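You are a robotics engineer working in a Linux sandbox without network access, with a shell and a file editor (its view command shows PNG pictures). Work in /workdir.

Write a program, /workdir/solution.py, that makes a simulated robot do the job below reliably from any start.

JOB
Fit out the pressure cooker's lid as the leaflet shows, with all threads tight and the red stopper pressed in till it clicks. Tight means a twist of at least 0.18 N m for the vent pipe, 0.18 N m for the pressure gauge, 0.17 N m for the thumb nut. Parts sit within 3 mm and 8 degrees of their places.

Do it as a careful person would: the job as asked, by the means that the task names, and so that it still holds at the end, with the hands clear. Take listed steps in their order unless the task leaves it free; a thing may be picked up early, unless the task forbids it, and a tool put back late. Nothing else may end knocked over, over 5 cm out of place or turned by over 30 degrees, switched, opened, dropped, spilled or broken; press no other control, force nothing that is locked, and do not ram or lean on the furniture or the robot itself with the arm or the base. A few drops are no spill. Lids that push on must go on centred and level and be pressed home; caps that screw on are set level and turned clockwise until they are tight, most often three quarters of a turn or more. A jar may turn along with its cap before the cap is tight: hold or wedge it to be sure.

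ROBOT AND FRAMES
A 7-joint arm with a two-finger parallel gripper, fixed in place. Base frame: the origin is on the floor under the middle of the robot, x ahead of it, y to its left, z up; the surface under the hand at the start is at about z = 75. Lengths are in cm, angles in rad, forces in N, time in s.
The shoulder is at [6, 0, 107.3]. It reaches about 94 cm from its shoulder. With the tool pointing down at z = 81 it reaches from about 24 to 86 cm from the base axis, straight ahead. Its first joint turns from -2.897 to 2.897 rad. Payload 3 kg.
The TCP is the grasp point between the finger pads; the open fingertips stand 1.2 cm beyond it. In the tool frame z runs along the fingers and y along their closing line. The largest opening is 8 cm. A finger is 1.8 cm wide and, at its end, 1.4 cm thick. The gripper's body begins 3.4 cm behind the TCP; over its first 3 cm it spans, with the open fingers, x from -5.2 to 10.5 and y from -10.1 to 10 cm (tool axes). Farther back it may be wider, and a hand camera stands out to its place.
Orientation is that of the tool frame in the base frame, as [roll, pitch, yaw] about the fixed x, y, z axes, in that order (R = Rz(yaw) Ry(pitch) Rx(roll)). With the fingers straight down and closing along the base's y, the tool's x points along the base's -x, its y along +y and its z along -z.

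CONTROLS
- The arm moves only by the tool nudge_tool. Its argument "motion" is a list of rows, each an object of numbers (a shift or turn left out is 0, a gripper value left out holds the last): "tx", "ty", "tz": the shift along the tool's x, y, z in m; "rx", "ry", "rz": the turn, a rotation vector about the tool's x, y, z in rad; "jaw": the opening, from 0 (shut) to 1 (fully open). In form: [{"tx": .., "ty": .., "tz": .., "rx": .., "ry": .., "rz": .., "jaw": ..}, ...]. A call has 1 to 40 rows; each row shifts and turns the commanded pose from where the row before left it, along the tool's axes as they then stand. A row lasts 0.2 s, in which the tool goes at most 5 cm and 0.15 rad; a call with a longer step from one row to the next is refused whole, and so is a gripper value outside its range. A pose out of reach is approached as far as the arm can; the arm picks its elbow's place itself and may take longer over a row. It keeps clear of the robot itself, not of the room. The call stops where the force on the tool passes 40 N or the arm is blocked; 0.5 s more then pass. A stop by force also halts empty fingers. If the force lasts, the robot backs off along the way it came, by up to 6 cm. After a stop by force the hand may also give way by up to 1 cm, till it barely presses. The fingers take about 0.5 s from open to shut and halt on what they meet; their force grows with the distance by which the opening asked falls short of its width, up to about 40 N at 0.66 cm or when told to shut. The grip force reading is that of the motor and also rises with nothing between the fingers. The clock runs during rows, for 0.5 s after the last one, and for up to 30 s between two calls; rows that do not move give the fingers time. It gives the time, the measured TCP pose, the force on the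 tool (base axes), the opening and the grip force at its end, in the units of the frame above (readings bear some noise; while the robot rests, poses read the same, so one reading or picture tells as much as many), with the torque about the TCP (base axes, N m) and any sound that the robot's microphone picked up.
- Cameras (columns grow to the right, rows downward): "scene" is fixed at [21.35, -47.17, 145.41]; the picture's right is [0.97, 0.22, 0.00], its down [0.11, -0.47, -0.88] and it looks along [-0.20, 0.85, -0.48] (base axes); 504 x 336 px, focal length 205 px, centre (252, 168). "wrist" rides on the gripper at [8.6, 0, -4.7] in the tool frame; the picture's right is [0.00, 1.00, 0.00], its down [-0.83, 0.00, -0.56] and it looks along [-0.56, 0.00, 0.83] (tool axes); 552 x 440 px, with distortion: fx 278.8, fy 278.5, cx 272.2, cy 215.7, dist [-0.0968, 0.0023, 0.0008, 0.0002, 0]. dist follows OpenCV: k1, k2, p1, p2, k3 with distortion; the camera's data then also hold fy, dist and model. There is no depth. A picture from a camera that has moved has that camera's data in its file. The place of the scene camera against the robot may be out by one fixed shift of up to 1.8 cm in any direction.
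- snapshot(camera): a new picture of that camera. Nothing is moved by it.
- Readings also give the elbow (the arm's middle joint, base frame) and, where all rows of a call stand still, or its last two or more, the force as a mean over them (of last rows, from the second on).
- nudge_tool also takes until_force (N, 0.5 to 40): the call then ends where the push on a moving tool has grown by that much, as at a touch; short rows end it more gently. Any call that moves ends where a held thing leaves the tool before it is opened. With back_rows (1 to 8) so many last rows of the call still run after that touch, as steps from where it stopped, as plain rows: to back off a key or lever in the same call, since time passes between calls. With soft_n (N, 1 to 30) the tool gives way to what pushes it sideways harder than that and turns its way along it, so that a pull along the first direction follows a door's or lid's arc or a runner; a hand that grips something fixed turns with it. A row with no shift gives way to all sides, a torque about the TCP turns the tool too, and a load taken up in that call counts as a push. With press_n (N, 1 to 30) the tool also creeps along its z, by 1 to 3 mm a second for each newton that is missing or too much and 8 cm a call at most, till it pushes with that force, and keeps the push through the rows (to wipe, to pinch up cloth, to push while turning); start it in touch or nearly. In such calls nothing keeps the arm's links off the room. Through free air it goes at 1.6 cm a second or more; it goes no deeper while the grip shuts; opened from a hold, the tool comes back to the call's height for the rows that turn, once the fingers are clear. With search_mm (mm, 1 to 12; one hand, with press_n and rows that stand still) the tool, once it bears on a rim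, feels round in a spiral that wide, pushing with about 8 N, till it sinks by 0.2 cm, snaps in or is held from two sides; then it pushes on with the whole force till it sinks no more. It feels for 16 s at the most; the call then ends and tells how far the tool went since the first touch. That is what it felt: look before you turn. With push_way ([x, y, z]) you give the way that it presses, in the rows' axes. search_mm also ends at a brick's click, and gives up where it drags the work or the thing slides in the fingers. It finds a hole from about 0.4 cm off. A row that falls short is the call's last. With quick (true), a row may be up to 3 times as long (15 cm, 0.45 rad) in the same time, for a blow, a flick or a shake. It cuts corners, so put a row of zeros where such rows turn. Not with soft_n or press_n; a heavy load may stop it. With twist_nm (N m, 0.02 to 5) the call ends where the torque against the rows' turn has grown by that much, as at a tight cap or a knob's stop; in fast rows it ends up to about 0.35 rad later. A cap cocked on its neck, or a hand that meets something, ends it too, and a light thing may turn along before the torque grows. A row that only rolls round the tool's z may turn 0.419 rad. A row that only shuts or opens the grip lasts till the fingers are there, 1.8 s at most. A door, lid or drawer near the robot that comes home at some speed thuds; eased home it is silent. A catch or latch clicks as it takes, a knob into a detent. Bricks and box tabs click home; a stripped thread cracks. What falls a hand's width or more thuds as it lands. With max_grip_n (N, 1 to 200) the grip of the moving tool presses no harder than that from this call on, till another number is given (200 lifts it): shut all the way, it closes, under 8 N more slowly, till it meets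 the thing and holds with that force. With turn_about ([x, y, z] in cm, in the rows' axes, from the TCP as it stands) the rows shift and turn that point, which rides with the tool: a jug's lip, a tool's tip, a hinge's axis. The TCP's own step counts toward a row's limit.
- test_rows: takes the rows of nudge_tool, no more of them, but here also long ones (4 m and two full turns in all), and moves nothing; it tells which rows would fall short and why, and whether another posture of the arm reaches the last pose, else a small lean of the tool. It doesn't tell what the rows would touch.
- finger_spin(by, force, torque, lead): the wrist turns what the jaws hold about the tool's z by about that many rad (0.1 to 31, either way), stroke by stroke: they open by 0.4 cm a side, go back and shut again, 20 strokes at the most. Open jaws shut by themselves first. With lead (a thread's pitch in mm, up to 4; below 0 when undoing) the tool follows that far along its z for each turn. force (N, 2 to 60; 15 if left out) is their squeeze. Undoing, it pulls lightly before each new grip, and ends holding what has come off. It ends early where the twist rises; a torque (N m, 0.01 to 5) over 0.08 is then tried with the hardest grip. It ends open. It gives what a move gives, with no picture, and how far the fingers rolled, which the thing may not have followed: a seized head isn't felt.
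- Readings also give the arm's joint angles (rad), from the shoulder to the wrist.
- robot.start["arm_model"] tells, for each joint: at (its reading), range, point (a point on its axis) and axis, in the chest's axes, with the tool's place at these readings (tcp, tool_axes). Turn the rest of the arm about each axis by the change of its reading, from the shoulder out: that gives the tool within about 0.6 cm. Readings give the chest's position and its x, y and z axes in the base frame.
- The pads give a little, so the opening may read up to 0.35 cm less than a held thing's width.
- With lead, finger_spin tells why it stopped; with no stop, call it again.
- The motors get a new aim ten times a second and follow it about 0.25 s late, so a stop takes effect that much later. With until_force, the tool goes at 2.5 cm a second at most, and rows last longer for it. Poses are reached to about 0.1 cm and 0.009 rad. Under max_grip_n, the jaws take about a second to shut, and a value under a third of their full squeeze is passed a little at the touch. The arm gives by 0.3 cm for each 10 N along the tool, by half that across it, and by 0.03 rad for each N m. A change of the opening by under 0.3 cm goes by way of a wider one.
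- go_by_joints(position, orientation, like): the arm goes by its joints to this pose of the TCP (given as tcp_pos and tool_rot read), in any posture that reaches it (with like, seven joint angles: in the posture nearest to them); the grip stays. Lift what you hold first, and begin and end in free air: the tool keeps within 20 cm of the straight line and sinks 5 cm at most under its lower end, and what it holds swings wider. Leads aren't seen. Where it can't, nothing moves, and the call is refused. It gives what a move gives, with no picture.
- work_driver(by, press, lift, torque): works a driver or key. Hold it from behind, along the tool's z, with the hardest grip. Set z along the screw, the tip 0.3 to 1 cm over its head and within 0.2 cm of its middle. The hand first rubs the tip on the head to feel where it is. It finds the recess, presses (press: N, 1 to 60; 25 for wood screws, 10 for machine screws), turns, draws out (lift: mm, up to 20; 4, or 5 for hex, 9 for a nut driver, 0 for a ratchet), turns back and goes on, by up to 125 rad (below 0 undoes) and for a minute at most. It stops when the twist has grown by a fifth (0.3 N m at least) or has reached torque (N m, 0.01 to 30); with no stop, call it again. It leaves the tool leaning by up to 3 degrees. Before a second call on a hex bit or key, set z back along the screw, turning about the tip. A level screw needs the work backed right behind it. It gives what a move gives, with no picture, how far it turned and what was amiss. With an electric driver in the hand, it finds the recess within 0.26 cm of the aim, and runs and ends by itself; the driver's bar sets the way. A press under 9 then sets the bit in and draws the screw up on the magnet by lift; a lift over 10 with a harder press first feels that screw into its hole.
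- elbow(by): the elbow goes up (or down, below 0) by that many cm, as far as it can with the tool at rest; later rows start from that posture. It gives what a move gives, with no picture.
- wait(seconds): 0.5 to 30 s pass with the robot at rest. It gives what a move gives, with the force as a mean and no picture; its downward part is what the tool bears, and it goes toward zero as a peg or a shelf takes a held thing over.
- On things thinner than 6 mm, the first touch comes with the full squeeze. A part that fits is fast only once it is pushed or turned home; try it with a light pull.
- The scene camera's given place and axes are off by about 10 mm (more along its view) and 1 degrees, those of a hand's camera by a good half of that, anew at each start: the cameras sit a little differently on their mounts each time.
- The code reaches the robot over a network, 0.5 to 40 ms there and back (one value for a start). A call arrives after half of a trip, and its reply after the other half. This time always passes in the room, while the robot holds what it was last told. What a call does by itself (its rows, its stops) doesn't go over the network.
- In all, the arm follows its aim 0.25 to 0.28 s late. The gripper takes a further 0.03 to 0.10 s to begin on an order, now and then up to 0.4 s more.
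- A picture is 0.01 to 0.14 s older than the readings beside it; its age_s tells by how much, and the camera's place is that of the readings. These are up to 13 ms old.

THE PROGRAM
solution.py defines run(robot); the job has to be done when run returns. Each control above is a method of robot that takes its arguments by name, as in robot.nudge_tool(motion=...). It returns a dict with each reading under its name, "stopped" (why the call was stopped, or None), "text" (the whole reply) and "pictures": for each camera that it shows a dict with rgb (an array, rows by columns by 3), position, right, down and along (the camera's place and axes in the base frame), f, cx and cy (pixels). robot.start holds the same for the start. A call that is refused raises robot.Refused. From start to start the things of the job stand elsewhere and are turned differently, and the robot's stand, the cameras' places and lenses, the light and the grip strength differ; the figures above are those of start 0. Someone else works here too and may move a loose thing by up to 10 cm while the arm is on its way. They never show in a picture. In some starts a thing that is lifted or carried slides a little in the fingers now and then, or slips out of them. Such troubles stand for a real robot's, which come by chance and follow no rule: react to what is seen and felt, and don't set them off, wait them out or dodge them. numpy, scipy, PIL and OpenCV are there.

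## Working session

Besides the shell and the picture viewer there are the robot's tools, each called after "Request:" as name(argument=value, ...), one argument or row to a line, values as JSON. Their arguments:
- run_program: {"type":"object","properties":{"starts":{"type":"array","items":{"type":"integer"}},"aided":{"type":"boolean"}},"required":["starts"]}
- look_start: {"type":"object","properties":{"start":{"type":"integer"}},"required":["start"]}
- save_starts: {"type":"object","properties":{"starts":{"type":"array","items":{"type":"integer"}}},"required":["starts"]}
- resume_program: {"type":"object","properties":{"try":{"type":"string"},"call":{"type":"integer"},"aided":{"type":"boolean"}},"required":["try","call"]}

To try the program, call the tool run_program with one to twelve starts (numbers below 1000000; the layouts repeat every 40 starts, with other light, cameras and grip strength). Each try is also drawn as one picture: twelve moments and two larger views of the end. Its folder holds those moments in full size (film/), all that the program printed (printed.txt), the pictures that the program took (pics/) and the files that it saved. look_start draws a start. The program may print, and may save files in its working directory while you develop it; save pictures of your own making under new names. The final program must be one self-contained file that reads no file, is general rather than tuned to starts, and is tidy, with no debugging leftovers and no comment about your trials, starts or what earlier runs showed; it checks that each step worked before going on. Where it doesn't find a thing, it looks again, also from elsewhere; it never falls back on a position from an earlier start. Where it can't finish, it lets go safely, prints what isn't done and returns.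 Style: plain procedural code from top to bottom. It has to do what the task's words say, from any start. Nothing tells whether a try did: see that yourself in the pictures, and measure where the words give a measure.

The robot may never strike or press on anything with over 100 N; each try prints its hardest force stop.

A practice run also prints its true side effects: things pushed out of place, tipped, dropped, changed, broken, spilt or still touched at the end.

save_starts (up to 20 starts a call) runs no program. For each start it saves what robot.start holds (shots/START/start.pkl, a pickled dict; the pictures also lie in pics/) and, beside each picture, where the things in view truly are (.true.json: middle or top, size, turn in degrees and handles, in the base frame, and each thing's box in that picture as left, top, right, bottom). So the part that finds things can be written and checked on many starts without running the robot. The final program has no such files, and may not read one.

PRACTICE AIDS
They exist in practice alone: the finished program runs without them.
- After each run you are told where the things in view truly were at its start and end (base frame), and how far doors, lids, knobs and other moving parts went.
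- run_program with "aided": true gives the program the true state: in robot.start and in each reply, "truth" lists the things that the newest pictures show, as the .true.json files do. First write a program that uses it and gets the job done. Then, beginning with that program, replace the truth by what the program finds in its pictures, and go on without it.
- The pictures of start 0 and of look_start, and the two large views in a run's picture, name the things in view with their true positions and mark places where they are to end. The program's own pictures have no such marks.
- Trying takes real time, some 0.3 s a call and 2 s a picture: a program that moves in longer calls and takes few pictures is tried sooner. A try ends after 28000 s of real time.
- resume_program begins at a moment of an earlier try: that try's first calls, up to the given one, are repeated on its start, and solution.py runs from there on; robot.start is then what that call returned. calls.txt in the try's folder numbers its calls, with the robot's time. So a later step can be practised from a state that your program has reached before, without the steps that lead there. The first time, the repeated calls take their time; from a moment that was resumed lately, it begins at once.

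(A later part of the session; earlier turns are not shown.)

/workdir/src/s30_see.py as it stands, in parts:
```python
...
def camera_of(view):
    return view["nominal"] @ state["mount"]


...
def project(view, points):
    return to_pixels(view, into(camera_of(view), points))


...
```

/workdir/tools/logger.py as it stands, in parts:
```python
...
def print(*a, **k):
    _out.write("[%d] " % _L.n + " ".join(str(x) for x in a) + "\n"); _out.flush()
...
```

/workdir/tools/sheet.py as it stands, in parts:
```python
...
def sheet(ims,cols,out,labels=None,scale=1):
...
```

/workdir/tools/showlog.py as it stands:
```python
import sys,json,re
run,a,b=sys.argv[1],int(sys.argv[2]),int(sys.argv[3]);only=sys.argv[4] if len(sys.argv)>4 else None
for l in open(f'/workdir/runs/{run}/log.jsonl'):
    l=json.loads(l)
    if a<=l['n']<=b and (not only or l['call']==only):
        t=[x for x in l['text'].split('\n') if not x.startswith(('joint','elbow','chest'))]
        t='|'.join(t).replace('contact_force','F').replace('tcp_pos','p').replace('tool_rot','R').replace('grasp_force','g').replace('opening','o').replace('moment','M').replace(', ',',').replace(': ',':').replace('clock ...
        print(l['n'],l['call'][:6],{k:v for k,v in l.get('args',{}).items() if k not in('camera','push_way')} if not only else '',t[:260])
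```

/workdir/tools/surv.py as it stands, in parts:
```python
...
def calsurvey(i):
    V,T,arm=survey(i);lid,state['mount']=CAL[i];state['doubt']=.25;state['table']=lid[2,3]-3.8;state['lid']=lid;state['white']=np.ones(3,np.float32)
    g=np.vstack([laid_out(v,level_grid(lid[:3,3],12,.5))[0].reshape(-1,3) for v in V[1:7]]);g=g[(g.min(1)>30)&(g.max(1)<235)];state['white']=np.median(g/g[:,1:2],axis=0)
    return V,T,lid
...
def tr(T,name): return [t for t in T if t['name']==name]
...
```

```bash
cd /workdir; python tools/showlog.py 013_start10 280 288;  python tools/showlog.py 013_start10 580 586; python tools/showlog.py 013_start10 500 505; cat runs/013_start10/printed.txt | head -20
```

```text
280 nudge_ {'motion': 14} 977.3|p:[56.97,-2.58,82.81]|R:[3.138,-0.002,-1.644]|F:[0.3,-0.9,-0.3]|M:[0.03,0.01,-0.01]|o:7.15|g:0.0
281 finger {'by': 1.5, 'force': 15, 'torque': 0.24, 'lead': 1.5} 985.1|p:[56.96,-2.58,82.77]|R:[3.138,-0.002,3.133]|F:[-0.5,-0.4,0.2]|mF:[-0.08,-0.05,-0.07]|M:[0.01,0.02,-0.02]|o:7.14|g:0.2|rolled:1.501|strokes:2
282 nudge_ {'motion': 14} 988.4|p:[56.93,-2.57,82.79]|R:[-3.138,-0.002,-1.639]|F:[0.6,0.1,-0.5]|M:[0.02,0.03,0.01]|o:7.14|g:0.1
283 finger {'by': 1.5, 'force': 15, 'torque': 0.24, 'lead': 1.5} 996.2|p:[56.96,-2.59,82.7]|R:[-3.14,0.0,3.136]|F:[0.0,0.2,1.3]|mF:[0.01,0.16,-0.12]|M:[-0.02,0.01,-0.04]|o:7.13|g:0.1|rolled:1.501|strokes:2
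284 nudge_ {'motion': 14} 999.6|p:[56.96,-2.57,82.66]|R:[-3.14,0.0,-1.644]|F:[0.5,-0.2,0.3]|M:[-0.05,-0.01,0.03]|o:7.13|g:0.0
285 finger {'by': 1.5, 'force': 15, 'torque': 0.24, 'lead': 1.5} 1007.3|p:[56.98,-2.57,82.63]|R:[-3.14,0.0,3.14]|F:[-0.2,-0.6,0.3]|mF:[-0.14,0.08,-0.14]|M:[0.0,-0.02,-0.01]|o:7.11|g:0.0|rolled:1.501|strokes:2
286 nudge_ {'motion': 14} 1010.7|p:[56.97,-2.63,82.59]|R:[-3.14,-0.002,-1.653]|F:[0.3,0.1,-0.4]|M:[0.01,-0.01,-0.05]|o:7.11|g:0.0
287 finger {'by': 1.5, 'force': 15, 'torque': 0.24, 'lead': 1.5} 1027.2|p:[56.96,-2.58,82.53]|R:[3.14,-0.003,-2.201]|F:[-0.1,0.4,0.1]|mF:[-0.08,-0.06,0.21]|M:[0.01,-0.02,0.02]|o:7.18|g:0.0|rolled:0.942|strokes:2|stopped:the twist at the wrist rose to the torque asked for
288 nudge_ {'motion': 1} 1028.1|p:[56.96,-2.58,82.53]|R:[3.14,-0.003,-2.201]|F:[0.0,0.1,-0.7]|mF:[0.15,0.2,-0.26]|M:[0.04,0.02,0.01]|o:5.79|g:0.1
580 nudge_ {'motion': 14} 1826.8|p:[50.35,-2.07,82.71]|R:[3.141,-0.004,-0.862]|F:[1.1,0.3,-0.7]|M:[0.0,-0.02,0.01]|o:3.3|g:0.0
581 finger {'by': 1.5, 'force': 15, 'torque': 0.23, 'lead': 1.5} 1834.1|p:[50.31,-2.12,82.72]|R:[-3.14,0.002,-2.365]|F:[-0.8,0.2,0.1]|mF:[0.13,-0.18,-0.19]|M:[0.0,-0.02,0.02]|o:3.3|g:0.0|rolled:1.501|strokes:2
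582 nudge_ {'motion': 14} 1837.4|p:[50.3,-2.14,82.7]|R:[-3.141,-0.004,-0.856]|F:[0.0,-0.2,-0.3]|M:[0.01,0.0,-0.04]|o:3.3|g:0.1
583 finger {'by': 1.5, 'force': 15, 'torque': 0.23, 'lead': 1.5} 1844.6|p:[50.28,-2.14,82.67]|R:[-3.141,-0.004,-2.36]|F:[-0.2,0.0,-0.2]|mF:[-0.22,0.1,-0.15]|M:[-0.02,0.0,0.03]|o:3.3|g:0.1|rolled:1.501|strokes:2
584 nudge_ {'motion': 14} 1847.9|p:[50.27,-2.1,82.66]|R:[-3.14,0.005,-0.859]|F:[-0.3,-0.5,0.1]|M:[0.02,-0.01,-0.02]|o:3.3|g:0.0
585 finger {'by': 1.5, 'force': 15, 'torque': 0.23, 'lead': 1.5} 1862.2|p:[50.31,-2.16,82.6]|R:[3.14,0.0,-1.496]|F:[-1.0,0.4,0.4]|mF:[-0.09,-0.13,0.01]|M:[0.0,0.01,0.04]|o:3.33|g:0.1|rolled:1.169|strokes:3|stopped:the twist at the wrist rose to the torque asked for
586 nudge_ {'motion': 1} 1863.0|p:[50.31,-2.16,82.6]|R:[3.14,0.0,-1.496]|F:[-0.7,0.6,-1.0]|mF:[0.36,0.0,0.1]|M:[0.01,0.0,0.0]|o:3.33|g:0.1
500 finger {'by': 1.5, 'force': 15, 'torque': 0.23, 'lead': 1.5} 1519.5|p:[51.28,10.44,81.75]|R:[3.141,-0.002,-2.367]|F:[0.3,-0.2,0.2]|mF:[0.07,0.42,0.23]|M:[-0.02,0.02,-0.05]|o:3.49|g:0.0|rolled:1.501|strokes:2
501 nudge_ {'motion': 14} 1522.8|p:[51.13,10.4,81.73]|R:[-3.141,-0.002,-0.861]|F:[0.2,0.5,-0.4]|M:[0.0,0.01,-0.02]|o:3.49|g:0.1
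502 finger {'by': 1.5, 'force': 15, 'torque': 0.23, 'lead': 1.5} 1530.0|p:[51.26,10.41,81.73]|R:[3.142,0.0,-2.361]|F:[0.4,-0.4,-0.7]|mF:[0.01,-0.01,0.1]|M:[0.0,0.0,-0.04]|o:3.52|g:0.0|rolled:1.501|strokes:2
503 nudge_ {'motion': 14} 1533.3|p:[50.79,10.48,81.55]|R:[3.135,0.005,-0.859]|F:[-7.8,0.1,-1.4]|M:[-0.01,0.08,-0.14]|o:3.64|g:2.9
504 finger {'by': 1.5, 'force': 15, 'torque': 0.23, 'lead': 1.5} 1534.9|p:[50.88,10.71,81.85]|R:[3.141,0.004,-0.864]|F:[0.7,0.3,0.7]|M:[0.01,0.01,0.02]|o:2.17|g:13.4|rolled:0.0|strokes:0|stopped:the grip shut on nothing
505 nudge_ {'motion': 1} 1535.8|p:[50.86,10.66,81.85]|R:[-3.142,0.004,-0.869]|F:[-0.1,-0.2,0.2]|mF:[-0.19,0.2,0.27]|M:[-0.02,0.01,0.0]|o:3.31|g:0.1
```

```bash
cd /workdir; ls runs/013_start10/film; python -c "
from PIL import Image
im=Image.open('runs/013_start10/film.png');print(im.size)"; cat start0/pics/000_scene.json | head -c 1500
```

```text
00_0s.png
01_58s.png
02_127s.png
03_214s.png
04_357s.png
05_497s.png
06_786s.png
07_1027s.png
08_1267s.png
09_1568s.png
10_1834s.png
11_2216s.png
(1280, 1000)
{"position": [21.35, -47.17, 145.41], "right": [0.9747, 0.2235, 0.0], "down": [0.1079, -0.4704, -0.8758], "along": [-0.1957, 0.8537, -0.4827], "f": 205.3, "cx": 252.0, "cy": 168.0, "age_s": 0.096}
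```

View /workdir/runs/013_start10/film.png

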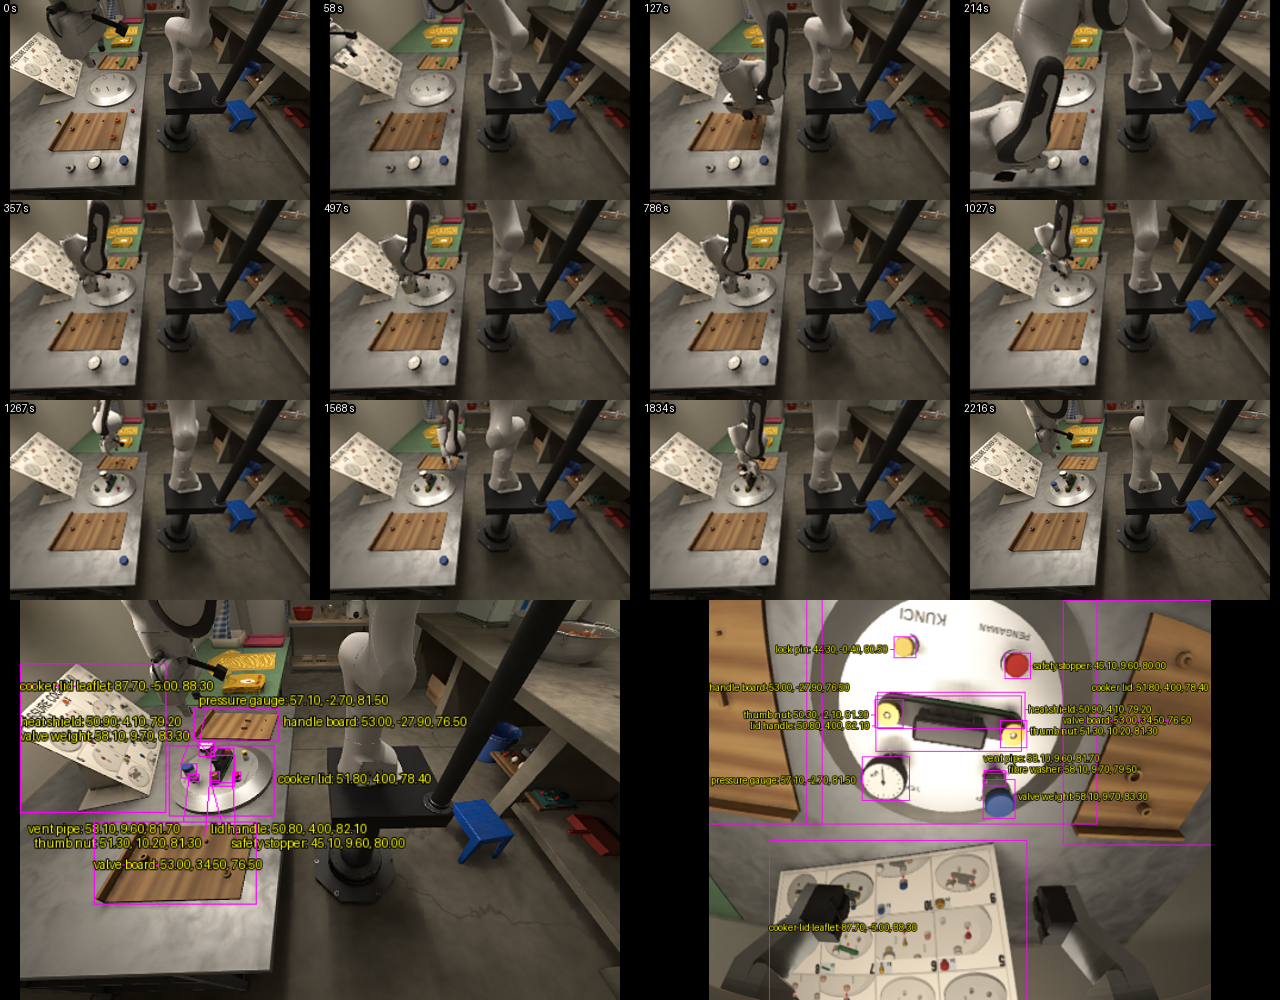

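```bash
cd /workdir; cat tools/surv.py | head -50; ls data/012_start15 data/012_start15/pics | head -70; cat tools/sheet.py
```

```text
exec(open('/workdir/tools/dev.py').read())
import json
def loadrun(run):
    """views (with tag, truth) of a logged run"""
    L=[json.loads(l) for l in open(f'{run}/log.jsonl')]
    snaps=[l for l in L if l['call']=='snapshot' and l['args'].get('camera')=='wrist']
    files=sorted(glob.glob(f'{run}/pics/*_wrist.json'))
    V=[];T={}
    for f,l in zip(files,[L[0]]+snaps):
        p=json.load(open(f));p['rgb']=cv2.imread(f[:-4]+'png')[...,::-1].copy()
        v=view_of(p,l.get('opening') or 8.0);v['tag']=l.get('tag','start');v['truth']=l.get('truth') or [];v['rgb']=p['rgb'];v['n']=l['n'];v['mount']=l.get('mount');V.append(v)
        for t in v['truth']: T[(t['name'],tuple(t['centre']))]=t
    arm=L[0]['arm']
    state['shoulder']=np.array([6,0,107.31])
    return V,list(T.values()),arm
STARTS=[1,5,7,8,9,15,20,27,30,33,34,38]
def survey(i): return loadrun(f'/workdir/data/012_start{i}')
CAL=pickle.load(open('/workdir/v/cal.pkl','rb'))
def calsurvey(i):
    V,T,arm=survey(i);lid,state['mount']=CAL[i];state['doubt']=.25;state['table']=lid[2,3]-3.8;state['lid']=lid;state['white']=np.ones(3,np.float32)
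    g=np.vstack([laid_out(v,level_grid(lid[:3,3],12,.5))[0].reshape(-1,3) for v in V[1:7]]);g=g[(g.min(1)>30)&(g.max(1)<235)];state['white']=np.median(g/g[:,1:2],axis=0)
    return V,T,lid
def ortho(views,pose,hx,hy,px=.1,mode='median'):
    xs=np.arange(-hx,hx,px);ys=np.arange(hy,-hy,-px)
    P=outof(pose,np.dstack([*np.meshgrid(xs,ys),np.zeros((len(ys),len(xs)))]))
    S=[]
    for v in views:
        u=project(v,P);im=sample(v['image'],u);im[in_picture(v,u)<.9]=np.nan;S.append(im)
    import warnings;warnings.simplefilter('ignore')
    return np.nan_to_num(np.nanmedian(S,axis=0)).clip(0,255).astype(np.uint8)
def tr(T,name): return [t for t in T if t['name']==name]
NAMES={'fibre washer':'washer','valve weight':'weight','lock pin':'lock pin','heat shield':'heat shield','lid handle':'handle','vent pipe':'vent pipe','pressure gauge':'gauge','safety stopper':'stopper','thumb nut':'thumb nut'}
def groups(V,T):
    G={}
    for v in V[18:]: G.setdefault(v['tag'],[]).append(v)
    for tag,vs in G.items():
        *n,x,y=tag.split();n=' '.join(n);t=min(tr(T,n),key=lambda t:np.hypot(t['centre'][0]-float(x),t['centre'][1]-float(y)))
        yield NAMES[n],t,vs
INV={v:k for k,v in NAMES.items()}
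def world(i):
    V,T,lid=calsurvey(i);W={}
    for k in (0,1): W.update(pickle.load(open(f'/workdir/v/world{k}.pkl','rb')))
    state.update(W[i]);map_floor();return V,T,lid
data/012_start15:
calls.txt
film
film.png
log.jsonl
pics
printed.txt
solution.py

data/012_start15/pics:
000_scene.json
000_scene.png
000_wrist.json
000_wrist.png
003_wrist.json
003_wrist.png
007_wrist.json
007_wrist.png
010_wrist.json
010_wrist.png
014_wrist.json
014_wrist.png
017_wrist.json
017_wrist.png
021_wrist.json
021_wrist.png
025_wrist.json
025_wrist.png
028_wrist.json
028_wrist.png
032_wrist.json
032_wrist.png
035_wrist.json
035_wrist.png
039_wrist.json
039_wrist.png
042_wrist.json
042_wrist.png
046_wrist.json
046_wrist.png
049_wrist.json
049_wrist.png
053_wrist.json
053_wrist.png
056_wrist.json
056_wrist.png
060_wrist.json
060_wrist.png
063_wrist.json
063_wrist.png
067_wrist.json
067_wrist.png
070_wrist.json
070_wrist.png
074_wrist.json
074_wrist.png
077_wrist.json
077_wrist.png
081_wrist.json
081_wrist.png
084_wrist.json
084_wrist.png
088_wrist.json
088_wrist.png
091_wrist.json
091_wrist.png
095_wrist.json
095_wrist.png
098_wrist.json
098_wrist.png
import pickle,sys,numpy as np,cv2
def sheet(ims,cols,out,labels=None,scale=1):
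    h=max(i.shape[0] for i in ims);w=max(i.shape[1] for i in ims)
    rows=(len(ims)+cols-1)//cols
    S=np.zeros((rows*h,cols*w,3),np.uint8)
    for k,i in enumerate(ims):
        if i.ndim==2:i=np.dstack([i]*3)
        r,c=divmod(k,cols);S[r*h:r*h+i.shape[0],c*w:c*w+i.shape[1]]=i
        if labels is not None: cv2.putText(S,str(labels[k]),(c*w+3,r*h+14),0,.5,(255,255,0),1)
    if scale!=1:S=cv2.resize(S,None,fx=scale,fy=scale,interpolation=cv2.INTER_CUBIC if scale>1 else cv2.INTER_AREA)
    cv2.imwrite(out,S[...,::-1])
```

```bash
cd /workdir; export OMP_NUM_THREADS=1 OPENBLAS_NUM_THREADS=1; cat > /tmp/a.py <<'E'
exec(open('/workdir/tools/surv.py').read())
V,T,lid=calsurvey(8)
best=[]
lf=tr(T,'cooker lid leaflet')[0];print(lf)
c=np.array(lf['centre'])
for k,v in enumerate(V):
    u=project(v,c[None])[0]
    if 100<u[0]<450 and 60<u[1]<380: best.append((np.linalg.norm(camera_of(v)[:3,3]-c),k))
print(sorted(best)[:6])
E
python /tmp/a.py; ls runs/004_start8/pics | head -40; ls runs/005_start8/pics | wc -l;  ls runs/006_start8/pics | wc -l; ls pics | head
```

```text
{'name': 'cooker lid leaflet', 'centre': [98.9, -4.9, 88.3], 'size': [42.0, 19.3, 26.5], 'yaw': -107.0, 'tilt': 0, 'foot_top_z': [75.0, 101.5]}
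[(np.float64(40.94244035715729), 12), (np.float64(63.15105997615494), 0)]
0
0ls: cannot access 'runs/004_start8/pics': No such file or directory
ls: cannot access 'runs/005_start8/pics': No such file or directory
ls: cannot access 'runs/006_start8/pics': No such file or directory
```

```bash
cd /workdir; export OMP_NUM_THREADS=1 OPENBLAS_NUM_THREADS=1; cat > /tmp/a.py <<'E'
exec(open('/workdir/tools/surv.py').read())
ims=[]
for i in (5,15):
    V,T,lid=calsurvey(i)
    t=tr(T,'valve weight')[0];c=np.array(t['centre']);print(t)
    b=[]
    for k,v in enumerate(V):
        u=project(v,c[None])[0]
        if 30<u[0]<520 and 30<u[1]<410: b.append((np.linalg.norm(camera_of(v)[:3,3]-c),k,u))
    for d,k,u in sorted(b,key=lambda x:x[0])[:5]:
        im=cv2.getRectSubPix(V[k]['rgb'],(int(2200/d),)*2,(float(u[0]),float(u[1])))
        ims.append(cv2.resize((255*(im/255)**.6).astype(np.uint8),(260,260),interpolation=cv2.INTER_CUBIC))
sheet(ims,5,'/workdir/v/a.png')
E
python /tmp/a.py
```

```text
{'name': 'valve weight', 'centre': [16.5, 70.0, 76.6], 'size': [3.2, 3.2, 3.0], 'yaw': 42.0, 'tilt': 87, 'foot_top_z': [74.4, 78.7]}
{'name': 'valve weight', 'centre': [39.0, 55.0, 76.6], 'size': [3.2, 3.2, 3.0], 'yaw': -129.0, 'tilt': 87, 'foot_top_z': [74.4, 78.7]}
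```

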